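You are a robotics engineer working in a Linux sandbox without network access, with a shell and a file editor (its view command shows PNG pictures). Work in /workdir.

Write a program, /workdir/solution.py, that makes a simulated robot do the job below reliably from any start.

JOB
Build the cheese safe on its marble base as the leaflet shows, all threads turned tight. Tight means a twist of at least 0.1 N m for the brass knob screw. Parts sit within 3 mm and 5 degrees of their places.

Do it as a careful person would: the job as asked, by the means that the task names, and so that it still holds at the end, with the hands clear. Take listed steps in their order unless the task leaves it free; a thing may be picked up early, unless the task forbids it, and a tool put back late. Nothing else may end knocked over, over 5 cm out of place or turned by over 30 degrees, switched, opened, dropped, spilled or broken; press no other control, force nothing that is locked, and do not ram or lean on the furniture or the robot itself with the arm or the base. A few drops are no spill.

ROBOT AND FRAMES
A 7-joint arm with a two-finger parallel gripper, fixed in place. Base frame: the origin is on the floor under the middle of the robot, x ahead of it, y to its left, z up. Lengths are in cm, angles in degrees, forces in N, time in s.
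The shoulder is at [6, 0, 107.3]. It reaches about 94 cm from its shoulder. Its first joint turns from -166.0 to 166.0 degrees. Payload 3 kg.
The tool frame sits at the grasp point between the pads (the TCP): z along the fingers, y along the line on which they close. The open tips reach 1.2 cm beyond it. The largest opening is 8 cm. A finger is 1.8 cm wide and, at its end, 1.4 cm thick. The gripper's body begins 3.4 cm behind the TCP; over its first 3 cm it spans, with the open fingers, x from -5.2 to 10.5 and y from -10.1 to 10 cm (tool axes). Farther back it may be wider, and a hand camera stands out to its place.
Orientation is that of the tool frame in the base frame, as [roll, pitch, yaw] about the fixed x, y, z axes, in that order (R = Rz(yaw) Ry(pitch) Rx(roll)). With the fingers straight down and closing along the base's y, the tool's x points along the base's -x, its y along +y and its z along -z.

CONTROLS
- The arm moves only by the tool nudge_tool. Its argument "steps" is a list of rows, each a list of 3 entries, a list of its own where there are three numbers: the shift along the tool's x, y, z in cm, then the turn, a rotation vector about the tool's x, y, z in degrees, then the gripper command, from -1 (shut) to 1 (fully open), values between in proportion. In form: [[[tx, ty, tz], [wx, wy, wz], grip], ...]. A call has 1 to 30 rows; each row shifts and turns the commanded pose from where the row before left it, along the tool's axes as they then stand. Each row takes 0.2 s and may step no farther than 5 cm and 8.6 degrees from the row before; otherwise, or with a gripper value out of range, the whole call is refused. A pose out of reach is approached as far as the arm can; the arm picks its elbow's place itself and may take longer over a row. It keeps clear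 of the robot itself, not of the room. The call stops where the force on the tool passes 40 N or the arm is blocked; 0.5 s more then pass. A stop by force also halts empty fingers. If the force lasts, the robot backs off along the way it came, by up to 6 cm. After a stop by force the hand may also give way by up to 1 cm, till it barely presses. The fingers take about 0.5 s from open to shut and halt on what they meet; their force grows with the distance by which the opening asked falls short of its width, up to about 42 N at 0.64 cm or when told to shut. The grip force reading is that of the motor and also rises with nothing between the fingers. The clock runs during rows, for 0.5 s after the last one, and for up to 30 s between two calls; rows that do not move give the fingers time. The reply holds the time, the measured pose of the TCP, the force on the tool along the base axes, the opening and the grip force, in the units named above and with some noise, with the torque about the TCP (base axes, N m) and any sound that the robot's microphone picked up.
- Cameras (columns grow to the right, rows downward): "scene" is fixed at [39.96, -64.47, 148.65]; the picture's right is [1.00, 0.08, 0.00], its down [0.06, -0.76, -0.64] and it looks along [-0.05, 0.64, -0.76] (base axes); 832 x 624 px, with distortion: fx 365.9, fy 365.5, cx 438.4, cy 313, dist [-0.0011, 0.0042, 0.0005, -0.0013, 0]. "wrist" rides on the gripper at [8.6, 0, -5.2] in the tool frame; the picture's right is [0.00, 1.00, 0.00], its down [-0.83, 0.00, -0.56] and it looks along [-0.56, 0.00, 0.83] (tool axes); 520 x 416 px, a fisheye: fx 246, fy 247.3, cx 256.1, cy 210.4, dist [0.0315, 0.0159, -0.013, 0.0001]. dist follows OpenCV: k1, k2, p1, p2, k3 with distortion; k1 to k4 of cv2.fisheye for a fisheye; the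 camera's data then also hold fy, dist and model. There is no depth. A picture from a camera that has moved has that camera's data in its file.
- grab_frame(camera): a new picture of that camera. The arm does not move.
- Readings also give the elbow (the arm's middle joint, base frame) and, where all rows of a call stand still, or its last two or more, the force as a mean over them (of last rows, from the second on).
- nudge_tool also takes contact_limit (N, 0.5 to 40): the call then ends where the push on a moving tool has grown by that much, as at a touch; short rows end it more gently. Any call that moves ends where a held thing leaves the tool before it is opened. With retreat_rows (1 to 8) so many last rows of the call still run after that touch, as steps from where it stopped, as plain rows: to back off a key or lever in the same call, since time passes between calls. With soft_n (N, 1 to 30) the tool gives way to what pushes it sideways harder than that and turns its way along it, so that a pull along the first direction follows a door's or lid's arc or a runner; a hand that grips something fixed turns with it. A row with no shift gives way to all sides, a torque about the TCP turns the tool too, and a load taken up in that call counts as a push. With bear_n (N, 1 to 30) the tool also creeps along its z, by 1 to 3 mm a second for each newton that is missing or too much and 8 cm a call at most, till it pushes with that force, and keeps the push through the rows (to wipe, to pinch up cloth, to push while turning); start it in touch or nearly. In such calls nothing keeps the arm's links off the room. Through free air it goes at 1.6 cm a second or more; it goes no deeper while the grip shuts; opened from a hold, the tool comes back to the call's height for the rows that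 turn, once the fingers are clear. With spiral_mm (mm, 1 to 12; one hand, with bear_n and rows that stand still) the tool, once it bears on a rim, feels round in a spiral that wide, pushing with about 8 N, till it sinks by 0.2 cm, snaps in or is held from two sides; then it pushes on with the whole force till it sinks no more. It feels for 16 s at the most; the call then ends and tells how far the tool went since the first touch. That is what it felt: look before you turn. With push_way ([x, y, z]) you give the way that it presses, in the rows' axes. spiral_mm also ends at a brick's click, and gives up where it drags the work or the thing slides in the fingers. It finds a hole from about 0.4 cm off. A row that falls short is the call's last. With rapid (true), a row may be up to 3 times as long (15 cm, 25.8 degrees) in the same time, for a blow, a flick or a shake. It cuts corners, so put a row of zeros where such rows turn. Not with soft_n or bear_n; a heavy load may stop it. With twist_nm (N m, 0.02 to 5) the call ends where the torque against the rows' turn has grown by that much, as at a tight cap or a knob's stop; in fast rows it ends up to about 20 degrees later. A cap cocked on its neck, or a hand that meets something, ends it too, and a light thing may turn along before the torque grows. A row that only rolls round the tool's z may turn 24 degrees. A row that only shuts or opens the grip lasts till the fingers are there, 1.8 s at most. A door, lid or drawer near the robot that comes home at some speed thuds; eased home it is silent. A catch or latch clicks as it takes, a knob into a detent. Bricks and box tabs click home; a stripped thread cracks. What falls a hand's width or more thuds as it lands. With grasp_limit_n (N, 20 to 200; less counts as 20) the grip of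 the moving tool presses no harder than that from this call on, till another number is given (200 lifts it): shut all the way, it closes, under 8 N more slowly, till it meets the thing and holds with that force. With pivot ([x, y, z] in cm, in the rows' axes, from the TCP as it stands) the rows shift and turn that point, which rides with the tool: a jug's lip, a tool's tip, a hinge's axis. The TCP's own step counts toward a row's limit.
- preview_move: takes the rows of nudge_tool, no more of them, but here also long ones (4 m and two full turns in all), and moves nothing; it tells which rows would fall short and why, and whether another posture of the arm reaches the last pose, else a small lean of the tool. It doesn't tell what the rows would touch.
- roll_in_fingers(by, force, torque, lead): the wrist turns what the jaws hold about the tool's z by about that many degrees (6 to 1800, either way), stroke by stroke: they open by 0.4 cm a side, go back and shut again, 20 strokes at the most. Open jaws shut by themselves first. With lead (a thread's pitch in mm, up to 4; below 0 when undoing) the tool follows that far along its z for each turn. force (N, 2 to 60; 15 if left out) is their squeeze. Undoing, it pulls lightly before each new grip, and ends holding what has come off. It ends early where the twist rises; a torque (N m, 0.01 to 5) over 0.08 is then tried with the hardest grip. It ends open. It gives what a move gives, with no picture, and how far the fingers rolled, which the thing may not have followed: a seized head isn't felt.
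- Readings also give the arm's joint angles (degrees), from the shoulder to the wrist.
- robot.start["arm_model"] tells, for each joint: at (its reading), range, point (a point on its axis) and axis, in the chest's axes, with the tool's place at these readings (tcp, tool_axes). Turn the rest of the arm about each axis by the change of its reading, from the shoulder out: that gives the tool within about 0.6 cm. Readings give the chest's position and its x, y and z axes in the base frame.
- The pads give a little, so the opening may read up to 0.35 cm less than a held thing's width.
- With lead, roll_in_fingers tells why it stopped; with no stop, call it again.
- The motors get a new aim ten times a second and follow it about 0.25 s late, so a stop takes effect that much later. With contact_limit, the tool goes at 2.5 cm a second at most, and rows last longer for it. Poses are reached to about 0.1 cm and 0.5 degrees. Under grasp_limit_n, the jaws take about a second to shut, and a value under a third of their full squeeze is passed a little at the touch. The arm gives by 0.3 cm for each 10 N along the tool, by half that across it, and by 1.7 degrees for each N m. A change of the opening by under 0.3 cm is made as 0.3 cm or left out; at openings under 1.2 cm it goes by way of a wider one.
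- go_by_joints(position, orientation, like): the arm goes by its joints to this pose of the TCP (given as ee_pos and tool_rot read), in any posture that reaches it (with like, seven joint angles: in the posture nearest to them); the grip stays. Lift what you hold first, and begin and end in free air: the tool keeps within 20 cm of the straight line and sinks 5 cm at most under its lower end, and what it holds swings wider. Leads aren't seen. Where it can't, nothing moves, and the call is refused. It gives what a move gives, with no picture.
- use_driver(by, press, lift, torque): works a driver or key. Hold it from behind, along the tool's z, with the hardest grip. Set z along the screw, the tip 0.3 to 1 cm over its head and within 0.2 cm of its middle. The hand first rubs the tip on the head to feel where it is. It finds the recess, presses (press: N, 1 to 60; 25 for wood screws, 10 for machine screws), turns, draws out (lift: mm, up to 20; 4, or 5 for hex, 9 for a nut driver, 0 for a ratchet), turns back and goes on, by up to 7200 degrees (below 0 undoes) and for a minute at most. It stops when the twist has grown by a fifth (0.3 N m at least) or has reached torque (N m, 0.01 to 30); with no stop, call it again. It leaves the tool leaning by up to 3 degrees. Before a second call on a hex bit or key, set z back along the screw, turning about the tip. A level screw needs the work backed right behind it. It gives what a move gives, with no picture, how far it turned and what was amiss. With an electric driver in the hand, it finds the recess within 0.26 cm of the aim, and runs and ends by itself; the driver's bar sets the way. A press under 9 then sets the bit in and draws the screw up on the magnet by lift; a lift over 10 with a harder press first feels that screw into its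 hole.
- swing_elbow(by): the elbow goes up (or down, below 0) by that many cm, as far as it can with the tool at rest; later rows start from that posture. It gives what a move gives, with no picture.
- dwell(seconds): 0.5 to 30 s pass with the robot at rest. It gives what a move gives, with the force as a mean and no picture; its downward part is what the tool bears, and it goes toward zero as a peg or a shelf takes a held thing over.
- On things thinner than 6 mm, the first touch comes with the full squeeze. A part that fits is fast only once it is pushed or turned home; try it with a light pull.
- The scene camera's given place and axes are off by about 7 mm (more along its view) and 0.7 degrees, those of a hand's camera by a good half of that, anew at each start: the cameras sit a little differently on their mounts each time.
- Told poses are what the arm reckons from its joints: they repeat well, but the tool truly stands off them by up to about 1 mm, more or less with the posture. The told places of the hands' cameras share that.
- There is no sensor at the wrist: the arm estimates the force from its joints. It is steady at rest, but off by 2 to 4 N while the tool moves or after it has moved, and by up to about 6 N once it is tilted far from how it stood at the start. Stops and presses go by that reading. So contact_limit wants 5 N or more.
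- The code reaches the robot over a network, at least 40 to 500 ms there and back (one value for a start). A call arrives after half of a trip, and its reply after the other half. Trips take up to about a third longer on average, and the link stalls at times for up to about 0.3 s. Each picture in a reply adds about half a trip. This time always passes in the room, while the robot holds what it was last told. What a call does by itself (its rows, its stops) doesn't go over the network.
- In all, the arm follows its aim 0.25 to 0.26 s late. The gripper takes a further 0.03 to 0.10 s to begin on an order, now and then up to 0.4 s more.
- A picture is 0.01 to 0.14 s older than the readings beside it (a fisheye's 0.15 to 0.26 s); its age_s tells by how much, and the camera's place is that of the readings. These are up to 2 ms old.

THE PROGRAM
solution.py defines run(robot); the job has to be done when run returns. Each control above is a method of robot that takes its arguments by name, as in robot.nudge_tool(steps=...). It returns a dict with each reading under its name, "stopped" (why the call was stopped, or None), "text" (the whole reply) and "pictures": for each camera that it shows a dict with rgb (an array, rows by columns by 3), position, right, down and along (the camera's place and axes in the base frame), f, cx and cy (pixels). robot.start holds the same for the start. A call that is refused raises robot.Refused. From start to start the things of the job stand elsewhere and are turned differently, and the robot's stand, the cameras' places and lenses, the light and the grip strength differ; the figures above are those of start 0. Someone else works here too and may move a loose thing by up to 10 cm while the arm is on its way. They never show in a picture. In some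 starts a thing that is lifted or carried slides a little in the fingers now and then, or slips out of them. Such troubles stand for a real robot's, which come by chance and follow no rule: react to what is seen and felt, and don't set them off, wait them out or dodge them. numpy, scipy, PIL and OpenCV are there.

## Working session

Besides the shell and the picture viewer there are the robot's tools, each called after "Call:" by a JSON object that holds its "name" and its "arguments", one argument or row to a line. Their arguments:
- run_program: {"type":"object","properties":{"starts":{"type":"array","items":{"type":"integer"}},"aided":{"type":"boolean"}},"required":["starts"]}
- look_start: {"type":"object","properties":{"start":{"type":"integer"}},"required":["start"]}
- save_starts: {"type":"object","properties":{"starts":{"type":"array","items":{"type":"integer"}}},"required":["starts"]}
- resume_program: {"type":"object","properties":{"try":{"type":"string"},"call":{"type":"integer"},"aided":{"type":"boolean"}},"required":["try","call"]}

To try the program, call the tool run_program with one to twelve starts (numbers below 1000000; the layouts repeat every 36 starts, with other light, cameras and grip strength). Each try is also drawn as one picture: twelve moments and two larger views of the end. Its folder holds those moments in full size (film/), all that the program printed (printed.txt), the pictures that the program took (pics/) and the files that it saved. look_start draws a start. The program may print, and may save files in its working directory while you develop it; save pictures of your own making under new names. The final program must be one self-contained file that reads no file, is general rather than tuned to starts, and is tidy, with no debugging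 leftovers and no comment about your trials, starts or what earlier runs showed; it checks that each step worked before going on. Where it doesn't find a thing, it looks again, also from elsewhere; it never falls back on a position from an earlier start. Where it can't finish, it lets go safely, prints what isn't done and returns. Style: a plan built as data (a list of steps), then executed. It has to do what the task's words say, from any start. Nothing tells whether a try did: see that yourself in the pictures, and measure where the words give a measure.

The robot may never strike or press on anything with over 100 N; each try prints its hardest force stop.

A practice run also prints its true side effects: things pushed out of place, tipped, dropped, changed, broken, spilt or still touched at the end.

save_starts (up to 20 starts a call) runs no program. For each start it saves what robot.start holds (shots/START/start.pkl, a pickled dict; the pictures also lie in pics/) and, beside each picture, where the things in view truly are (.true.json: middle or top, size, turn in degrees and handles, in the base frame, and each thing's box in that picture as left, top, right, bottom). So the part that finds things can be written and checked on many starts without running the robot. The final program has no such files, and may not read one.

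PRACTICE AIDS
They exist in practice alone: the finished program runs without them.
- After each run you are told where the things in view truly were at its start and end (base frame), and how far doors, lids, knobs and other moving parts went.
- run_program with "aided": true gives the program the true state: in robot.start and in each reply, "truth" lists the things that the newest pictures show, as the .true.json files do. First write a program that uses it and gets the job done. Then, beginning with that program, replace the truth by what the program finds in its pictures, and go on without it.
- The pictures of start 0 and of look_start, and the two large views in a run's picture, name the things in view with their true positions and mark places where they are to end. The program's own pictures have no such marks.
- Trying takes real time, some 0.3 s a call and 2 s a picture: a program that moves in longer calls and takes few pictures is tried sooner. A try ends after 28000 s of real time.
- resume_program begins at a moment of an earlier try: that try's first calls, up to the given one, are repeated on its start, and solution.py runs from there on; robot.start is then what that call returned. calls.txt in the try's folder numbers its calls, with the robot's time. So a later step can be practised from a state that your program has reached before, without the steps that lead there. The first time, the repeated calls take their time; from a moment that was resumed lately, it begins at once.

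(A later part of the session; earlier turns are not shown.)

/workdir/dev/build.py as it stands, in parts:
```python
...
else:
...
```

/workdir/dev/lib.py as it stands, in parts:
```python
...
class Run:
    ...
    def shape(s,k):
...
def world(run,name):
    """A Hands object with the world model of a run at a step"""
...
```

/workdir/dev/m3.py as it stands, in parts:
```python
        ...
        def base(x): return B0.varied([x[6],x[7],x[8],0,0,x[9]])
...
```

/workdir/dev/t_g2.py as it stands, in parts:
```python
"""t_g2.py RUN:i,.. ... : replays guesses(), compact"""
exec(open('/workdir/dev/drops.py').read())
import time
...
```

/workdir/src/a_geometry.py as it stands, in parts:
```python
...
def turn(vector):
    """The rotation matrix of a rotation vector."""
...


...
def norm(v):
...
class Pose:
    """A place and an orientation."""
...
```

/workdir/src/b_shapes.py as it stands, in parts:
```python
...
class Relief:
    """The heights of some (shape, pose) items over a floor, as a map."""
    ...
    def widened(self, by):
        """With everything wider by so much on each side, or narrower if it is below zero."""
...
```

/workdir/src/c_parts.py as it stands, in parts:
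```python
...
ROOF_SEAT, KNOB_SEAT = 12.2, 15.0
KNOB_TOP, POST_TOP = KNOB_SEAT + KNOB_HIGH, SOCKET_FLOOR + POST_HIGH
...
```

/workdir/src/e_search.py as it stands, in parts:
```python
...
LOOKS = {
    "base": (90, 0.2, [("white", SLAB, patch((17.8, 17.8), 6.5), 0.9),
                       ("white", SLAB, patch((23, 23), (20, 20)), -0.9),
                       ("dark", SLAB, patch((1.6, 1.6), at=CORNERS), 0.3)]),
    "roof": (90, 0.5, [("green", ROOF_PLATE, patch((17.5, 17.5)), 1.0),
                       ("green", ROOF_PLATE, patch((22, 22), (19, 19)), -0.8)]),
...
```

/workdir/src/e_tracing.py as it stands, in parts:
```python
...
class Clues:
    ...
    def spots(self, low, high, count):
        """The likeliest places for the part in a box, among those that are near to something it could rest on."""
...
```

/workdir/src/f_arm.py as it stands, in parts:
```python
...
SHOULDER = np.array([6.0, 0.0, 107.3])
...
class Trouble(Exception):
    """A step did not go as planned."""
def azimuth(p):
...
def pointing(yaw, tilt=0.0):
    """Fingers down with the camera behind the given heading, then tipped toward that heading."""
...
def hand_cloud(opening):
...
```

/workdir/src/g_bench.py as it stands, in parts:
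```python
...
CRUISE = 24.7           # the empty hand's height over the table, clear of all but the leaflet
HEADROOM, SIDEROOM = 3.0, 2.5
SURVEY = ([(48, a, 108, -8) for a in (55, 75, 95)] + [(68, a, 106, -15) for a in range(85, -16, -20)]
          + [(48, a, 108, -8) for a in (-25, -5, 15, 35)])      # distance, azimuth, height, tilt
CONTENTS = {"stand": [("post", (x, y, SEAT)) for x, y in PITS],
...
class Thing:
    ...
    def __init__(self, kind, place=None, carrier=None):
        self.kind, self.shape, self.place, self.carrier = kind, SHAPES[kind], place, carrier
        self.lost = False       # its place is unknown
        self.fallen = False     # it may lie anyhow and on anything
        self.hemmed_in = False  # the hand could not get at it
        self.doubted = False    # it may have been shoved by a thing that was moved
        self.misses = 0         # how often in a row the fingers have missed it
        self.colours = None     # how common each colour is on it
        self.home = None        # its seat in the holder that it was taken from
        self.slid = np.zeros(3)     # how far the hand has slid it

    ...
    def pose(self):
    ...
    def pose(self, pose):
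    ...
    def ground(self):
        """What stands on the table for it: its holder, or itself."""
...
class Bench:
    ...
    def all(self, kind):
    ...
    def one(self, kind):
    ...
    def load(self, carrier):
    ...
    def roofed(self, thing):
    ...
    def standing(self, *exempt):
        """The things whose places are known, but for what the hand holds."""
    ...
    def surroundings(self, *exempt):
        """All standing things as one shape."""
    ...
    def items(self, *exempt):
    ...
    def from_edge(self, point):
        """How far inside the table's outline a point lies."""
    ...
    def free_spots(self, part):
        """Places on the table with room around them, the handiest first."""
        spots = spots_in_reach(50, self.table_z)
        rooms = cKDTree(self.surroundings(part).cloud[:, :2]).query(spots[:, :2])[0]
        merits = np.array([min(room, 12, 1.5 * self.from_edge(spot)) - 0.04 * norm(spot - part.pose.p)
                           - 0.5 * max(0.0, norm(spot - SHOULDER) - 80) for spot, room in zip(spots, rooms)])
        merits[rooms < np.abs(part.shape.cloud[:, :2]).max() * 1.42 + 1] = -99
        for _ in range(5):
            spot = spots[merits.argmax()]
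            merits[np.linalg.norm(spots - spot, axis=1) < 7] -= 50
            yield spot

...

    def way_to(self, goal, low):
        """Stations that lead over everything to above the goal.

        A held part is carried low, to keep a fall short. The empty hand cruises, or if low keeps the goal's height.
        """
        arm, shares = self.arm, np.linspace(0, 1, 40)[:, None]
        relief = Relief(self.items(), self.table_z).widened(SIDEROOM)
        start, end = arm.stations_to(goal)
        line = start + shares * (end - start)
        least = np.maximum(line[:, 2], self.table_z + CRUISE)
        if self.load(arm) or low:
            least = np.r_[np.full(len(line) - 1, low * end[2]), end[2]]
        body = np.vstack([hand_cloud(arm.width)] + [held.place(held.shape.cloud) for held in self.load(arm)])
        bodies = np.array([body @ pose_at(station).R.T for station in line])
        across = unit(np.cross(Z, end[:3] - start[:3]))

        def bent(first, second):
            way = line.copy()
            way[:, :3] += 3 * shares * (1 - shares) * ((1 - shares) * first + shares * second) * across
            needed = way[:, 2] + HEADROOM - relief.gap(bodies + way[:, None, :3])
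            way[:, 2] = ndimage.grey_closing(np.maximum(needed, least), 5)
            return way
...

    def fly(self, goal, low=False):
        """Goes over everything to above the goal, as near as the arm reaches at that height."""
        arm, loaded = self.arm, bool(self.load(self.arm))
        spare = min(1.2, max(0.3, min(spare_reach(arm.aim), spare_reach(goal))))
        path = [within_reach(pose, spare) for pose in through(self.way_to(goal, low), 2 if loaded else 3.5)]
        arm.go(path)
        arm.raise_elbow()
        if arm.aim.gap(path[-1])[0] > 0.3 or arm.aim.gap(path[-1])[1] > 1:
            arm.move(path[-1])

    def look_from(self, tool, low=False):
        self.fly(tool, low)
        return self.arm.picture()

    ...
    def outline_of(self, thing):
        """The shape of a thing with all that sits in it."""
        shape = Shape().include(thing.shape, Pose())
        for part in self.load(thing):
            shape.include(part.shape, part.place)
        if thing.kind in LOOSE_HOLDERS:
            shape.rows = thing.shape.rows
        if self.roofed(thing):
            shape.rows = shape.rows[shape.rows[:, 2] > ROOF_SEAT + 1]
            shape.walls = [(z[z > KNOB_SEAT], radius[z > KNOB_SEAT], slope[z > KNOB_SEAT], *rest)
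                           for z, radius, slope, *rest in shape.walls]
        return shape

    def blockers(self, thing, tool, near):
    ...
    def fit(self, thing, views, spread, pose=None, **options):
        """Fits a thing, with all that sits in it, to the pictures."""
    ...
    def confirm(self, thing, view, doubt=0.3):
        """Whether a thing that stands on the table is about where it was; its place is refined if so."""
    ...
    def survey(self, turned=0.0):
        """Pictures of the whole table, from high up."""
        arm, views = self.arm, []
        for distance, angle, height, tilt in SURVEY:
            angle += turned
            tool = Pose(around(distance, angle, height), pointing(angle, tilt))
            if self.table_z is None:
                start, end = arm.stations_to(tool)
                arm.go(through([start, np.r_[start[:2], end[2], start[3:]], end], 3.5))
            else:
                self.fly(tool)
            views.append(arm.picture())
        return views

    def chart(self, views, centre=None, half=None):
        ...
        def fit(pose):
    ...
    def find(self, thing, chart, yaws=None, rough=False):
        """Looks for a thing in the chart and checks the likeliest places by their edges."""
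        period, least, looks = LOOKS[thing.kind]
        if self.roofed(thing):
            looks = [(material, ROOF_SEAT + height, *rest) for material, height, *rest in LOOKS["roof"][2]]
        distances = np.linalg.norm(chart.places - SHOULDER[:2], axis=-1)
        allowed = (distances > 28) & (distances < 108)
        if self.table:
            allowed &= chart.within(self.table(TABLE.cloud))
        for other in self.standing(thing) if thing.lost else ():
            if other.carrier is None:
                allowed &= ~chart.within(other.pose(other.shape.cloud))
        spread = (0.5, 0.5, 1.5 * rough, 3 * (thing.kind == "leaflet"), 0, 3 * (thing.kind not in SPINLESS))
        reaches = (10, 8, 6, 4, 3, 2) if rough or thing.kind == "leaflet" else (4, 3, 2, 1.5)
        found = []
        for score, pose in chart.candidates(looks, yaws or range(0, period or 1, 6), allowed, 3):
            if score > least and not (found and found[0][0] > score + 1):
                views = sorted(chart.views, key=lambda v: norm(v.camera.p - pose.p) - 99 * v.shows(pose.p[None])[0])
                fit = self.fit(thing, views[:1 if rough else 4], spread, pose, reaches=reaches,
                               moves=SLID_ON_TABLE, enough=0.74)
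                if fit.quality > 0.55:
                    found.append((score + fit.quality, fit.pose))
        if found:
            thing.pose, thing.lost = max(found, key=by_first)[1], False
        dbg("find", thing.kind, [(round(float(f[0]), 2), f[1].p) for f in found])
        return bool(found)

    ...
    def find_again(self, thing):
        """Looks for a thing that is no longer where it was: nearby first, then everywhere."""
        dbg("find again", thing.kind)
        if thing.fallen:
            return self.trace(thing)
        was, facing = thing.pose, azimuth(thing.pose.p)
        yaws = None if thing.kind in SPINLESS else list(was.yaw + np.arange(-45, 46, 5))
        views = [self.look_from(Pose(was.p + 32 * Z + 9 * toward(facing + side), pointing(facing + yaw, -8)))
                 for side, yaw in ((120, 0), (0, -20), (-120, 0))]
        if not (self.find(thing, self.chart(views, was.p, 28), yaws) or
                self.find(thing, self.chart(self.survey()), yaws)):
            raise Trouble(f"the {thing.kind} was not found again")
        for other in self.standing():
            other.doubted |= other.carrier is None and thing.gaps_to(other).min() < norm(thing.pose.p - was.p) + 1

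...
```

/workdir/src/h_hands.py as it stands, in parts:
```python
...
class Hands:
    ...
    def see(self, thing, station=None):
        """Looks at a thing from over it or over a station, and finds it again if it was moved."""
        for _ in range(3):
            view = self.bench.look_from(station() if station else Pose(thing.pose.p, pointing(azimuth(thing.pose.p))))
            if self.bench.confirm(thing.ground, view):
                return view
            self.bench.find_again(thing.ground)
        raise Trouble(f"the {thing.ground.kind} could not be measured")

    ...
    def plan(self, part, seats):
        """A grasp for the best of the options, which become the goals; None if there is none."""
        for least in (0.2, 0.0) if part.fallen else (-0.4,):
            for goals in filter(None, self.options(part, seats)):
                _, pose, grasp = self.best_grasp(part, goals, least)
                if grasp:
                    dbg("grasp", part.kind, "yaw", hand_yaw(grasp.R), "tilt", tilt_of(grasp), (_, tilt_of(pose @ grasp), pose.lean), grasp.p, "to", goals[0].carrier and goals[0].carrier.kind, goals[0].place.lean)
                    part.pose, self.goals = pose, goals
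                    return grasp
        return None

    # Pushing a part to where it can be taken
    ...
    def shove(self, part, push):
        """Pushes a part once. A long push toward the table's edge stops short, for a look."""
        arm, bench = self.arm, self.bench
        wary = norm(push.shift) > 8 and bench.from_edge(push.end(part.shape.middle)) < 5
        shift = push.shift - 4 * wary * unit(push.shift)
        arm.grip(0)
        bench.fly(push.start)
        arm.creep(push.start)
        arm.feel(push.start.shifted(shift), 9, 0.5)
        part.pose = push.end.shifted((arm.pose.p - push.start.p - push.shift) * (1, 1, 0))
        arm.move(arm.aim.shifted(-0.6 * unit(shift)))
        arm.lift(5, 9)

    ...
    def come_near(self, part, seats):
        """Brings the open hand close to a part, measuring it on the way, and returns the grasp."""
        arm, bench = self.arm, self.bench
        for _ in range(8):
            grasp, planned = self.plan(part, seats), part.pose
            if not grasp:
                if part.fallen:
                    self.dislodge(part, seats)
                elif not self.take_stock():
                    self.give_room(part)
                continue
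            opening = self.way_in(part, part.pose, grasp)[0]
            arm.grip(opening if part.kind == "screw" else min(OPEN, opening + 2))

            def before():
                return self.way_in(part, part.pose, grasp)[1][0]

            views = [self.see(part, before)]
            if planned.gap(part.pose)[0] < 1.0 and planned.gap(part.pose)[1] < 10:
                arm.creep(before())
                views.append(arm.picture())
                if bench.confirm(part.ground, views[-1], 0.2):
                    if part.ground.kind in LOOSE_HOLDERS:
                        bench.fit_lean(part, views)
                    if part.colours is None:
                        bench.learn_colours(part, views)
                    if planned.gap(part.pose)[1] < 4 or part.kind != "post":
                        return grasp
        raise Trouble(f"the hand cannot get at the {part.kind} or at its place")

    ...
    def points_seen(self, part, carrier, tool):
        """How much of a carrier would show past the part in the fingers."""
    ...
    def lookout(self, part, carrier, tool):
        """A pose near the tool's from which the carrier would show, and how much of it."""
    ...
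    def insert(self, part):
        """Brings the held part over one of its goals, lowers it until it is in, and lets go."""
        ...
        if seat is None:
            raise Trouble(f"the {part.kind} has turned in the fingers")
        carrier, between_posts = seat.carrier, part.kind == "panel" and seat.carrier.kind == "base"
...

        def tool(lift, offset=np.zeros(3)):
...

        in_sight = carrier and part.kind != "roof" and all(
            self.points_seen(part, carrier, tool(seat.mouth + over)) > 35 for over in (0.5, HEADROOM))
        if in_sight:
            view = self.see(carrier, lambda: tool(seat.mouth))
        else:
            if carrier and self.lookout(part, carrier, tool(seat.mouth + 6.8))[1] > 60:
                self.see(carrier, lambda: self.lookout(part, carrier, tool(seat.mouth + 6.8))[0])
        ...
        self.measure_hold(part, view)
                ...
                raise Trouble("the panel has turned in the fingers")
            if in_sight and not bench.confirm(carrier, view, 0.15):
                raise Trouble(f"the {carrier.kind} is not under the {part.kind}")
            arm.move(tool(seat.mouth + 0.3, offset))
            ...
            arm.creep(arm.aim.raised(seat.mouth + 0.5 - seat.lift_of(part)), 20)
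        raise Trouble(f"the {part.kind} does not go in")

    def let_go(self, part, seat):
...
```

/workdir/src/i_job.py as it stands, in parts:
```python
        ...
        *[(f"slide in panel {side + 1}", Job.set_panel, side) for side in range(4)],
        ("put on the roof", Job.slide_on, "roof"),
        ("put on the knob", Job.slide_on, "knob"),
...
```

```bash
cd /workdir && python3 - <<'E'
import sys; sys.path.insert(0,'dev'); from sub import *
sub('h','''        for _ in range(3):
            view = self.bench.look_from(station() if station else Pose(thing.pose.p, pointing(azimuth(thing.pose.p))))
            if self.bench.confirm(thing.ground, view):
                return view
            self.bench.find_again(thing.ground)
''','''        shows_badly = False
        for _ in range(4):
            was = thing.ground.pose
            view = self.bench.look_from(station() if station else Pose(thing.pose.p, pointing(azimuth(thing.pose.p))))
            if self.bench.confirm(thing.ground, view) or shows_badly:
                return view
            self.bench.find_again(thing.ground)
            shows_badly = norm(thing.ground.pose.p - was.p) < 0.4
''')
sub('h','''        arm, bench = self.arm, self.bench
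        for _ in range(8):
            grasp, planned''','''        arm, bench, unconfirmed_at = self.arm, self.bench, np.zeros(3)
        for _ in range(8):
            grasp, planned''')
sub('h','''                if bench.confirm(part.ground, views[-1], 0.2):
                    if part.ground''','''                if bench.confirm(part.ground, views[-1], 0.2) or norm(part.pose.p - unconfirmed_at) < 0.4:
                    if part.ground''')
sub('h','''                        return grasp
        raise Trouble(f"the hand cannot get at the {part.kind} or''','''                        return grasp
                unconfirmed_at = part.pose.p
        raise Trouble(f"the hand cannot get at the {part.kind} or''')
sub('h','''        in_sight = carrier and part.kind != "roof" and all(
            self.points_seen(part, carrier, tool(seat.mouth + over)) > 35 for over in (0.5, HEADROOM))
''','''        may_show = carrier and part.kind != "roof"
        in_sight = may_show and all(self.points_seen(part, carrier, tool(seat.mouth + over)) > 35
                                    for over in (0.5, HEADROOM))
''')
sub('h','''            if carrier and self.lookout(''','''            if may_show and self.lookout(''')
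sub('h','''            if in_sight and not bench.confirm(carrier, view, 0.15):
''','''            if in_sight and not bench.confirm(carrier, view, 0.15) and not self.mishaps:
''')
sub('h','''        raise Trouble(f"the {part.kind} does not go in")
''','''        carrier.doubted |= not in_sight
        raise Trouble(f"the {part.kind} does not go in")
''')
sub('g','''        self.doubted = False    # it may have been shoved by a thing that was moved
''','''        self.doubted = False    # it may have been moved unseen
''')
sub('g','''        relief = Relief(self.items(), self.table_z).widened(SIDEROOM)
''','''        doubt = FARTHEST_MOVE * any(thing.doubted for thing in self.standing())
        relief = Relief(self.items(), self.table_z).widened(SIDEROOM + doubt)
''')
sub('g','''HEADROOM, SIDEROOM = 3.0, 2.5
''','''HEADROOM, SIDEROOM = 3.0, 2.5
FARTHEST_MOVE = 10      # by which someone else may move a thing
''')
sub('g','''        body = np.vstack([hand_cloud(arm.width)] + [held.place(held.shape.cloud) for held in self.load(arm)])
''','''        body = np.vstack([hand_cloud(arm.width)] + [held.place(held.shape.cloud) @ turn(slip * Y)
                                                    for held in self.load(arm) for slip in (-10, 0, 10)])
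''')
sub('g','''        rooms = cKDTree(self.surroundings(part).cloud[:, :2]).query(spots[:, :2])[0]
        merits = np.array([min(room, 12, 1.5 * self.from_edge(spot)) - 0.04 * norm(spot - part.pose.p)
                           - 0.5 * max(0.0, norm(spot - SHOULDER) - 80) for spot, room in zip(spots, rooms)])
        merits[rooms < np.abs(part.shape.cloud[:, :2]).max() * 1.42 + 1] = -99
''','''        rooms = cKDTree(self.surroundings(part).cloud[:, :2]).query(spots[:, :2])[0]
        rooms -= 1.42 * np.abs(part.shape.cloud[:, :2]).max()
        merits = np.array([min(room + 2, 12, 1.5 * self.from_edge(spot)) - 0.04 * norm(spot - part.pose.p)
                           - 0.5 * max(0.0, norm(spot - SHOULDER) - 80) for spot, room in zip(spots, rooms)])
        merits[rooms < 1] = -99
''')
sub('g','''            else:
                self.fly(tool)
            views.append''','''            else:
                self.fly(tool, level=True)
            views.append''')
sub('g','''pointing(facing + yaw, -8)))
''','''pointing(facing + yaw, -8)), True)
''')
sub('g','''        if self.roofed(thing):
            looks = [(material, ROOF_SEAT + height, *rest) for material, height, *rest in LOOKS["roof"][2]]
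''','''        if self.roofed(thing):
            looks = [(material, ROOF_SEAT + height, *rest) for material, height, *rest in LOOKS["roof"][2]]
        elif thing.kind == "base":
            looks = looks + [("green", POST_TOP, panel.place(np.linspace(-6, 6, 49)[:, None] * X)[:, :2], 0.2)
                             for panel in self.load(thing) if panel.kind == "panel"]
''')
sub('g','''        for other in self.standing(thing) if thing.lost else ():
''','''        if not thing.lost:
            allowed &= np.linalg.norm(chart.places - thing.pose.p[:2], axis=-1) < 2.2 * FARTHEST_MOVE
        for other in self.standing(thing) if thing.lost else ():
''')
sub('g','''                if fit.quality > 0.55:
                    found''','''                if fit.quality > 0.5 and fit.count > 100:
                    found''')
E
sed -i 's/def way_to(self, goal, low):/def way_to(self, goal, level):/; s/The empty hand cruises, or if low keeps the goal.s height\./The empty hand cruises. Level keeps the goal'"'"'s height./; s/if self.load(arm) or low:/if self.load(arm) or level:/; s/len(line) - 1, low \* end/len(line) - 1, level * end/; s/def fly(self, goal, low=False)/def fly(self, goal, level=False)/; s/self.way_to(goal, low)/self.way_to(goal, level)/; s/def look_from(self, tool, low=False)/def look_from(self, tool, level=False)/; s/self.fly(tool, low)$/self.fly(tool, level)/' src/g_bench.py; grep -n "level\b" src/g_bench.py | cut -c1-150
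cat > /tmp/x.py <<'E'
exec(open('/workdir/dev/drops.py').read())
np.set_printoptions(precision=1,suppress=True,linewidth=170)
def dbg(*a): print('    ',*a)
def dbg_fit(kind,views,shape,pose,fit,tag=''): print('       fit',pose.p,'->',fit.pose.p,'q%.2f'%fit.quality,fit.count)
R=Run('065_start50'); R.rec['steps']=[s for s in R.rec['steps'] if '#' not in s['name']]
def Run(x): return R
for ids in ([172,173,174],list(range(175,187)),list(range(245,257))):
    R,b,h=world('065_start50','put on the roof'); base=b.one('base'); b.one('roof').lost=True
    V=[R.view(i,b.arm.mount) for i in ids]; T=[t['centre'] for v in V for t in v.truth if 'base' in t['name']][0]; print(ids,T)
    b.find(base,b.chart(V,*((base.pose.p,28) if len(V)<4 else ())),list(base.pose.yaw+np.arange(-45,46,5)))
E
python3 /tmp/x.py
```

```text
119:    def way_to(self, goal, level):
130:        if self.load(arm) or level:
131:            least = np.r_[np.full(len(line) - 1, level * end[2]), end[2]]
162:    def fly(self, goal, level=False):
166:        path = [within_reach(pose, spare) for pose in through(self.way_to(goal, level), 2 if loaded else 3.5)]
172:    def look_from(self, tool, level=False):
173:        self.fly(tool, level)
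251:                self.fly(tool, level=True)
[172, 173, 174] [38.5, 48.6, 82.1]
       fit [38.5 48.5 74. ] -> [38.5 48.6 74. ] q0.73 1846
       fit [36.8 45.5 74. ] -> [36.6 45.7 74. ] q0.36 1457
       fit [41.2 46.2 74. ] -> [40.3 47.3 74. ] q0.37 1862
     find base [(1.59, array([38.5, 48.6, 74. ]))]
[175, 176, 177, 178, 179, 180, 181, 182, 183, 184, 185, 186] [38.5, 48.6, 82.1]
       fit [38.5 48.5 74. ] -> [38.5 48.6 74. ] q0.75 3430
       fit [49.5 39.2 74. ] -> [48.6 40.4 74. ] q0.32 2600
       fit [41.  46.8 74. ] -> [39.7 47.8 74. ] q0.42 3426
     find base [(1.5, array([38.5, 48.6, 74. ]))]
[245, 246, 247, 248, 249, 250, 251, 252, 253, 254, 255, 256] [29.2, 60.2, 82.1]
       fit [29.  59.8 74. ] -> [29.1 60.3 74. ] q0.60 3422
       fit [43.  49.2 74. ] -> [42.9 49.3 74. ] q0.25 2896
       fit [41.8 46.  74. ] -> [41.8 46.  74. ] q0.24 2717
     find base [(1.36, array([29.1, 60.3, 74. ]))]
```

```bash
cd /workdir && python3 dev/lint.py && python3 dev/build.py
```

```text
unused globals ['run']
unread attrs set()
undefined set()
2865 lines
```

Call:
{"name": "run_program", "arguments": {
  "starts": [50,54,59,60,61,62,63,64],
  "aided": true
}}

```text
start 50: the program ran to its end; ended at 1141 s after 436 calls; force stops 0; side effects: none; picture: runs/066_start50/film.png
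truly, at the start (base frame, cm): marble base middle [40.4, 54.4, 82.1], turned 141.0 degrees; beech spacer sleeve middle [59.7, 13.1, 76.1], turned 38.0 degrees; round cheese shelf middle [17.8, 58.4, 75.1], turned -66.0 degrees; grooved post middle [2.5, 69.9, 80.8], turned -51.0 degrees; grooved post middle [6.3, 65.2, 80.8], turned -51.0 degrees; grooved post middle [11.0, 69.0, 80.8], turned -51.0 degrees; grooved post middle [7.2, 73.7, 80.8], turned -51.0 degrees; gauze panel middle [44.0, 30.0, 79.7], turned -51.0 degrees; gauze panel middle [47.1, 32.5, 79.7], turned -51.0 degrees; gauze panel middle [50.2, 35.0, 79.7], turned -51.0 degrees; gauze panel middle [53.3, 37.6, 79.7], turned -51.0 degrees; green safe roof middle [27.8, 76.9, 75.4], turned -132.0 degrees; white china knob middle [30.5, 44.0, 75.0], turned 156.0 degrees; panel holder middle [48.6, 33.8, 75.3], turned -51.0 degrees; cross screwdriver middle [67.8, 28.2, 84.8], turned -137.0 degrees; screwdriver holder middle [65.9, 26.1, 76.2], turned -43.0 degrees
truly, at the end (base frame, cm): marble base middle [40.4, 54.4, 82.1], turned 141.0 degrees; beech spacer sleeve middle [40.4, 54.5, 78.3], turned 90.0 degrees; round cheese shelf middle [40.5, 54.4, 81.5], turned -80.0 degrees; grooved post middle [41.5, 44.6, 80.8], turned 52.0 degrees; grooved post middle [39.3, 64.3, 80.8], turned -129.0 degrees; grooved post middle [30.5, 53.4, 80.8], turned -39.0 degrees; grooved post middle [50.3, 55.6, 80.8], turned 141.0 degrees; gauze panel middle [34.9, 58.8, 81.1], turned 51.0 degrees; gauze panel middle [36.0, 49.0, 81.1], turned 142.0 degrees; gauze panel middle [45.9, 50.1, 81.1], turned 52.0 degrees; gauze panel middle [44.7, 59.9, 81.1], turned 141.0 degrees; green safe roof middle [40.4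, 54.5, 87.6], turned -129.0 degrees; white china knob middle [40.4, 54.4, 90.0], turned 148.0 degrees; brass knob screw middle [40.4, 54.4, 90.5], turned -153.0 degrees; cross screwdriver middle [67.6, 28.0, 84.8], turned -135.0 degrees; screwdriver holder middle [65.8, 25.9, 76.2], turned -43.0 degrees
The cheese safe is built.

start 54: the program ran to its end; ended at 1202 s after 440 calls; force stops 0; side effects: none; picture: runs/066_start54/film.png
truly, at the start (base frame, cm): marble base middle [51.4, 43.0, 82.1], turned -44.0 degrees; beech spacer sleeve middle [48.5, 20.7, 76.1], turned -142.0 degrees; round cheese shelf middle [30.8, 50.2, 75.1], turned 37.0 degrees; grooved post middle [16.1, 61.6, 80.8], turned -30.0 degrees; grooved post middle [21.3, 58.6, 80.8], turned -30.0 degrees; grooved post middle [24.3, 63.8, 80.8], turned -30.0 degrees; grooved post middle [19.1, 66.8, 80.8], turned -30.0 degrees; gauze panel middle [64.8, 27.5, 79.7], turned -36.0 degrees; gauze panel middle [67.1, 30.7, 79.7], turned -36.0 degrees; gauze panel middle [69.5, 34.0, 79.7], turned -36.0 degrees; gauze panel middle [71.8, 37.2, 79.7], turned -36.0 degrees; green safe roof middle [40.7, 71.4, 75.4], turned -52.0 degrees; white china knob middle [81.7, 21.5, 75.0], turned -25.0 degrees; post holder middle [20.2, 62.7, 75.1], turned -30.0 degrees
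truly, at the end (base frame, cm): marble base middle [51.4, 43.0, 82.1], turned -44.0 degrees; beech spacer sleeve middle [51.5, 43.0, 78.3], turned -125.0 degrees; round cheese shelf middle [51.5, 43.0, 81.5], turned -7.0 degrees; grooved post middle [41.6, 42.9, 80.8], turned -44.0 degrees; grooved post middle [51.5, 33.1, 80.8], turned 46.0 degrees; grooved post middle [61.4, 43.1, 80.8], turned 135.0 degrees; gauze panel middle [46.4, 47.8, 81.1], turned 46.0 degrees; gauze panel middle [46.6, 38.0, 81.1], turned -44.0 degrees; gauze panel middle [56.5, 38.1, 81.1], turned 45.0 degrees; gauze panel middle [56.4, 47.9, 81.1], turned -44.0 degrees; green safe roof middle [51.5, 43.0, 87.6], turned -45.0 degrees; white china knob middle [51.4, 43.0, 90.0], turned -101.0 degrees; brass knob screw middle [51.4, 43.0, 90.5], turned 12.0 degrees; cross screwdriver middle [69.6, 12.8, 84.8], turned -142.0 degrees; screwdriver holder middle [67.7, 10.7, 76.2], turned -41.0 degrees; panel holder middle [68.3, 32.3, 75.3], turned -36.0 degrees
The cheese safe is built.

start 59: the program ran to its end; ended at 1790 s after 567 calls; force stops 0; side effects: none; picture: runs/066_start59/film.png
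truly, at the start (base frame, cm): marble base middle [41.1, 56.9, 82.1], turned -45.0 degrees; beech spacer sleeve middle [62.9, 34.8, 76.1], turned 28.0 degrees; round cheese shelf middle [17.4, 60.8, 75.1], turned -50.0 degrees; grooved post middle [1.8, 70.4, 80.8], turned -37.0 degrees; grooved post middle [6.6, 66.9, 80.8], turned -37.0 degrees; grooved post middle [10.2, 71.7, 80.8], turned -37.0 degrees; grooved post middle [5.4, 75.3, 80.8], turned -37.0 degrees; gauze panel middle [54.6, 43.6, 79.7], turned -52.0 degrees; gauze panel middle [57.8, 46.1, 79.7], turned -52.0 degrees; gauze panel middle [60.9, 48.6, 79.7], turned -52.0 degrees; gauze panel middle [64.0, 51.1, 79.7], turned -52.0 degrees; green safe roof middle [29.2, 81.7, 75.4], turned 109.0 degrees; white china knob middle [56.7, 21.6, 75.0], turned -166.0 degrees; brass knob screw middle [67.4, 26.7, 78.0], turned -27.0 degrees; cross screwdriver middle [70.0, 31.9, 84.8], turned -121.0 degrees; panel holder middle [59.3, 47.4, 75.3], turned -52.0 degrees
truly, at the end (base frame, cm): marble base middle [34.9, 50.7, 82.1], turned -42.0 degrees; round cheese shelf middle [34.9, 50.7, 81.5], turned -86.0 degrees; grooved post middle [25.1, 50.1, 80.8], turned -42.0 degrees; grooved post middle [34.4, 60.6, 80.8], turned -132.0 degrees; grooved post middle [35.4, 40.8, 80.8], turned 48.0 degrees; grooved post middle [44.8, 51.3, 80.8], turned 138.0 degrees; gauze panel middle [29.8, 55.4, 81.1], turned -132.0 degrees; gauze panel middle [30.3, 45.5, 81.1], turned -42.0 degrees; gauze panel middle [40.1, 46.1, 81.1], turned -132.0 degrees; gauze panel middle [54.7, 66.8, 74.3], turned -51.0 degrees; green safe roof middle [29.2, 81.7, 75.4], turned 109.0 degrees; white china knob middle [56.7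, 21.6, 75.0], turned -166.0 degrees; brass knob screw middle [67.4, 26.7, 78.0], turned -27.0 degrees; leaflet middle [69.9, 71.8, 87.3], turned -53.0 degrees; panel holder middle [59.3, 47.4, 75.3], turned -52.0 degrees; cross screwdriver middle [70.0, 31.9, 84.8], turned -121.0 degrees
slide the sleeve over the rod: it slipped out of the fingers
slide in panel 4: it slipped out of the fingers
slide in panel 4: the hand cannot get at the panel
slide in panel 4: the hand cannot get at the panel
slide in panel 4: the hand cannot get at the panel
slide in panel 4: the hand cannot get at the panel
slide in panel 4: the hand cannot get at the panel
slide in panel 4: the hand cannot get at the panel
slide in panel 4: the hand cannot get at the panel
slide in panel 4: the hand cannot get at the panel
slide in panel 4: the hand cannot get at the panel
slide in panel 4: the hand cannot get at the panel
slide in panel 4: the hand cannot get at the panel
Not done: slide in panel 4; put on the roof; put on the knob; run the screw into the knob; tighten the screw; put the screwdriver back; push its block back.

start 60: the program ran to its end; ended at 1170 s after 423 calls; force stops 0; side effects: none; picture: runs/066_start60/film.png
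truly, at the start (base frame, cm): marble base middle [55.3, 47.2, 82.1], turned 131.0 degrees; beech spacer sleeve middle [81.8, 23.6, 76.1], turned -119.0 degrees; round cheese shelf middle [36.0, 60.6, 75.1], turned -48.0 degrees; grooved post middle [17.8, 66.2, 80.8], turned -50.0 degrees; grooved post middle [21.7, 61.6, 80.8], turned -50.0 degrees; grooved post middle [26.3, 65.5, 80.8], turned -50.0 degrees; grooved post middle [22.4, 70.1, 80.8], turned -50.0 degrees; gauze panel middle [64.6, 28.0, 79.7], turned -42.0 degrees; gauze panel middle [67.3, 31.0, 79.7], turned -42.0 degrees; gauze panel middle [70.0, 33.9, 79.7], turned -42.0 degrees; gauze panel middle [72.7, 36.9, 79.7], turned -42.0 degrees; green safe roof middle [47.9, 72.3, 75.4], turned -45.0 degrees; white china knob middle [54.4, 27.2, 75.0], turned 38.0 degrees; brass knob screw middle [67.9, 12.6, 78.0], turned -62.0 degrees; cross screwdriver middle [72.9, 15.4, 84.8], turned -156.0 degrees; screwdriver holder middle [70.5, 14.1, 76.2], turned -62.0 degrees
truly, at the end (base frame, cm): marble base middle [55.3, 47.2, 82.1], turned 131.0 degrees; beech spacer sleeve middle [55.3, 47.2, 78.3], turned 161.0 degrees; round cheese shelf middle [55.4, 47.2, 81.5], turned -31.0 degrees; grooved post middle [45.4, 48.0, 80.8], turned -49.0 degrees; grooved post middle [54.6, 37.3, 80.8], turned 41.0 degrees; grooved post middle [65.2, 46.5, 80.8], turned 130.0 degrees; gauze panel middle [50.0, 42.6, 81.1], turned 131.0 degrees; gauze panel middle [59.9, 41.9, 81.1], turned 41.0 degrees; gauze panel middle [60.6, 51.8, 81.1], turned 131.0 degrees; green safe roof middle [55.3, 47.2, 87.6], turned 131.0 degrees; white china knob middle [55.3, 47.3, 90.0], turned 48.0 degrees; brass knob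 screw middle [55.3, 47.2, 90.5], turned -169.0 degrees; cross screwdriver middle [72.9, 15.4, 84.8], turned -155.0 degrees; screwdriver holder middle [70.4, 14.0, 76.2], turned -62.0 degrees; panel holder middle [68.7, 32.4, 75.3], turned -42.0 degrees
The cheese safe is built.

start 61: the program ran to its end; ended at 1156 s after 425 calls; force stops 0; side effects: none; picture: runs/066_start61/film.png
truly, at the start (base frame, cm): marble base middle [44.1, 38.4, 82.1], turned -51.0 degrees; beech spacer sleeve middle [30.0, 30.3, 76.1], turned -27.0 degrees; round cheese shelf middle [25.5, 45.5, 75.1], turned -44.0 degrees; grooved post middle [7.5, 54.2, 80.8], turned -42.0 degrees; grooved post middle [12.0, 50.2, 80.8], turned -42.0 degrees; grooved post middle [16.0, 54.6, 80.8], turned -42.0 degrees; grooved post middle [11.5, 58.6, 80.8], turned -42.0 degrees; gauze panel middle [59.7, 22.3, 79.7], turned -35.0 degrees; gauze panel middle [62.0, 25.6, 79.7], turned -35.0 degrees; gauze panel middle [64.3, 28.9, 79.7], turned -35.0 degrees; gauze panel middle [66.6, 32.2, 79.7], turned -35.0 degrees; green safe roof middle [33.6, 63.6, 75.4], turned -139.0 degrees; white china knob middle [55.4, 12.7, 75.0], turned -91.0 degrees; post holder middle [11.7, 54.4, 75.1], turned -42.0 degrees
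truly, at the end (base frame, cm): marble base middle [44.1, 38.4, 82.1], turned -51.0 degrees; beech spacer sleeve middle [44.1, 38.4, 78.3], turned -18.0 degrees; round cheese shelf middle [44.1, 38.4, 81.5], turned -64.0 degrees; grooved post middle [34.2, 39.4, 80.8], turned -51.0 degrees; grooved post middle [45.1, 48.2, 80.8], turned -141.0 degrees; grooved post middle [43.1, 28.5, 80.8], turned 40.0 degrees; grooved post middle [53.9, 37.4, 80.8], turned 129.0 degrees; gauze panel middle [39.7, 43.8, 81.1], turned 39.0 degrees; gauze panel middle [48.6, 33.0, 81.1], turned 39.0 degrees; gauze panel middle [49.5, 42.8, 81.1], turned 129.0 degrees; green safe roof middle [44.2, 38.4, 87.6], turned -141.0 degrees; white china knob middle [44.1, 38.4, 90.0], turned -54.0 degrees; brass knob screw middle [44.1, 38.4, 90.5], turned -15.0 degrees; cross screwdriver middle [67.9, 10.3, 84.8], turned -115.0 degrees; screwdriver holder middle [66.2, 8.0, 76.2], turned -42.0 degrees; panel holder middle [63.1, 27.3, 75.3], turned -35.0 degrees
The cheese safe is built.

start 62: the program ran to its end; ended at 1238 s after 431 calls; force stops 0; side effects: none; picture: runs/066_start62/film.png
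truly, at the start (base frame, cm): marble base middle [48.9, 49.2, 82.1], turned -59.0 degrees; beech spacer sleeve middle [39.4, 32.6, 76.1], turned -124.0 degrees; round cheese shelf middle [28.1, 55.5, 75.1], turned 48.0 degrees; grooved post middle [12.5, 65.6, 80.8], turned -55.0 degrees; grooved post middle [15.9, 60.7, 80.8], turned -55.0 degrees; grooved post middle [20.8, 64.2, 80.8], turned -55.0 degrees; grooved post middle [17.4, 69.1, 80.8], turned -55.0 degrees; gauze panel middle [58.4, 28.8, 79.7], turned -45.0 degrees; gauze panel middle [61.2, 31.6, 79.7], turned -45.0 degrees; gauze panel middle [64.1, 34.5, 79.7], turned -45.0 degrees; gauze panel middle [66.9, 37.3, 79.7], turned -45.0 degrees; green safe roof middle [33.9, 78.7, 75.4], turned -82.0 degrees; white china knob middle [66.6, 7.5, 75.0], turned -163.0 degrees; brass knob screw middle [71.1, 22.0, 78.0], turned -46.0 degrees; cross screwdriver middle [75.3, 26.1, 84.8], turned -140.0 degrees; panel holder middle [62.7, 33.1, 75.3], turned -45.0 degrees
truly, at the end (base frame, cm): marble base middle [48.9, 49.2, 82.1], turned -59.0 degrees; beech spacer sleeve middle [48.9, 49.3, 78.3], turned -123.0 degrees; round cheese shelf middle [48.9, 49.2, 81.5], turned 7.0 degrees; grooved post middle [39.2, 51.6, 80.8], turned -58.0 degrees; grooved post middle [51.2, 58.9, 80.8], turned -149.0 degrees; grooved post middle [46.6, 39.6, 80.8], turned 31.0 degrees; grooved post middle [58.5, 46.9, 80.8], turned 121.0 degrees; gauze panel middle [45.2, 55.2, 81.1], turned 32.0 degrees; gauze panel middle [42.9, 45.6, 81.1], turned 122.0 degrees; gauze panel middle [52.5, 43.3, 81.1], turned 31.0 degrees; green safe roof middle [48.9, 49.3, 87.6], turned 122.0 degrees; white china knob middle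 [48.9, 49.2, 90.0], turned -125.0 degrees; brass knob screw middle [48.9, 49.2, 90.5], turned -148.0 degrees; cross screwdriver middle [75.3, 26.2, 84.8], turned -141.0 degrees; screwdriver holder middle [73.3, 24.2, 76.2], turned -46.0 degrees; panel holder middle [62.7, 33.1, 75.3], turned -45.0 degrees
The cheese safe is built.

start 63: the program crashed; ended at 1722 s after 851 calls; force stops 5, the hardest at 42 N; side effects: none; picture: runs/066_start63/film.png
truly, at the start (base frame, cm): marble base middle [38.1, 36.2, 82.1], turned -133.0 degrees; beech spacer sleeve middle [41.9, 18.1, 76.1], turned 88.0 degrees; round cheese shelf middle [21.2, 45.5, 75.1], turned -39.0 degrees; grooved post middle [4.0, 60.1, 80.8], turned -65.0 degrees; grooved post middle [6.5, 54.6, 80.8], turned -65.0 degrees; grooved post middle [11.9, 57.1, 80.8], turned -65.0 degrees; grooved post middle [9.4, 62.6, 80.8], turned -65.0 degrees; gauze panel middle [52.3, 24.1, 79.7], turned -45.0 degrees; gauze panel middle [55.1, 26.9, 79.7], turned -45.0 degrees; gauze panel middle [58.0, 29.7, 79.7], turned -45.0 degrees; gauze panel middle [60.8, 32.5, 79.7], turned -45.0 degrees; green safe roof middle [29.4, 66.3, 75.4], turned 118.0 degrees; white china knob middle [26.5, 25.9, 75.0], turned 128.0 degrees; brass knob screw middle [59.5, 8.6, 78.0], turned -15.0 degrees; cross screwdriver middle [60.9, 14.2, 84.8], turned -109.0 degrees; screwdriver holder middle [60.2, 11.5, 76.2], turned -15.0 degrees
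truly, at the end (base frame, cm): marble base middle [38.1, 36.2, 82.1], turned -133.0 degrees; green safe roof middle [38.1, 36.2, 87.9], turned 136.0 degrees; white china knob middle [22.9, 70.1, 75.0], turned -175.0 degrees; brass knob screw middle [59.5, 8.6, 78.0], turned -15.0 degrees; panel holder middle [56.6, 28.3, 75.3], turned -45.0 degrees; cross screwdriver middle [60.9, 14.2, 84.8], turned -109.0 degrees; screwdriver holder middle [60.2, 11.5, 76.2], turned -15.0 degrees; leaflet middle [66.4, 66.1, 87.3], turned -41.0 degrees; post holder middle [7.9, 58.6, 75.1], turned -65.0 degrees
put on the knob: the base is not under the knob
put on the knob: the knob does not go in
too many calls

start 64: the program ran to its end; ended at 1162 s after 435 calls; force stops 0; side effects: none; picture: runs/066_start64/film.png
truly, at the start (base frame, cm): marble base middle [45.3, 44.2, 82.1], turned -44.0 degrees; beech spacer sleeve middle [33.7, 27.3, 76.1], turned 94.0 degrees; round cheese shelf middle [25.3, 49.3, 75.1], turned -151.0 degrees; grooved post middle [8.7, 61.8, 80.8], turned -20.0 degrees; grooved post middle [14.3, 59.7, 80.8], turned -20.0 degrees; grooved post middle [16.4, 65.3, 80.8], turned -20.0 degrees; grooved post middle [10.7, 67.4, 80.8], turned -20.0 degrees; gauze panel middle [58.8, 29.6, 79.7], turned -48.0 degrees; gauze panel middle [61.7, 32.3, 79.7], turned -48.0 degrees; gauze panel middle [64.7, 35.0, 79.7], turned -48.0 degrees; gauze panel middle [67.6, 37.7, 79.7], turned -48.0 degrees; green safe roof middle [36.7, 70.3, 75.4], turned 101.0 degrees; white china knob middle [44.4, 21.5, 75.0], turned -4.0 degrees; brass knob screw middle [70.8, 18.2, 78.0], turned -42.0 degrees; panel holder middle [63.2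, 33.7, 75.3], turned -48.0 degrees; cross screwdriver middle [74.6, 22.6, 84.8], turned -136.0 degrees
truly, at the end (base frame, cm): marble base middle [45.3, 44.2, 82.1], turned -44.0 degrees; beech spacer sleeve middle [45.3, 44.2, 78.3], turned 109.0 degrees; round cheese shelf middle [45.3, 44.1, 81.5], turned -167.0 degrees; grooved post middle [35.3, 44.0, 80.8], turned -44.0 degrees; grooved post middle [45.0, 54.1, 80.8], turned -134.0 degrees; grooved post middle [45.5, 34.3, 80.8], turned 47.0 degrees; grooved post middle [55.2, 44.4, 80.8], turned 136.0 degrees; gauze panel middle [40.1, 49.0, 81.1], turned 46.0 degrees; gauze panel middle [50.3, 39.3, 81.1], turned 47.0 degrees; gauze panel middle [50.1, 49.3, 81.1], turned 136.0 degrees; green safe roof middle [45.2, 44.1, 87.6], turned 46.0 degrees; white china knob middle [45.2, 44.1, 90.0], turned 11.0 degrees; brass knob screw middle [45.3, 44.2, 90.5], turned -8.0 degrees; cross screwdriver middle [74.7, 22.2, 84.8], turned -167.0 degrees; screwdriver holder middle [72.8, 20.5, 76.2], turned -42.0 degrees; panel holder middle [63.2, 33.7, 75.3], turned -48.0 degrees
The cheese safe is built.
```

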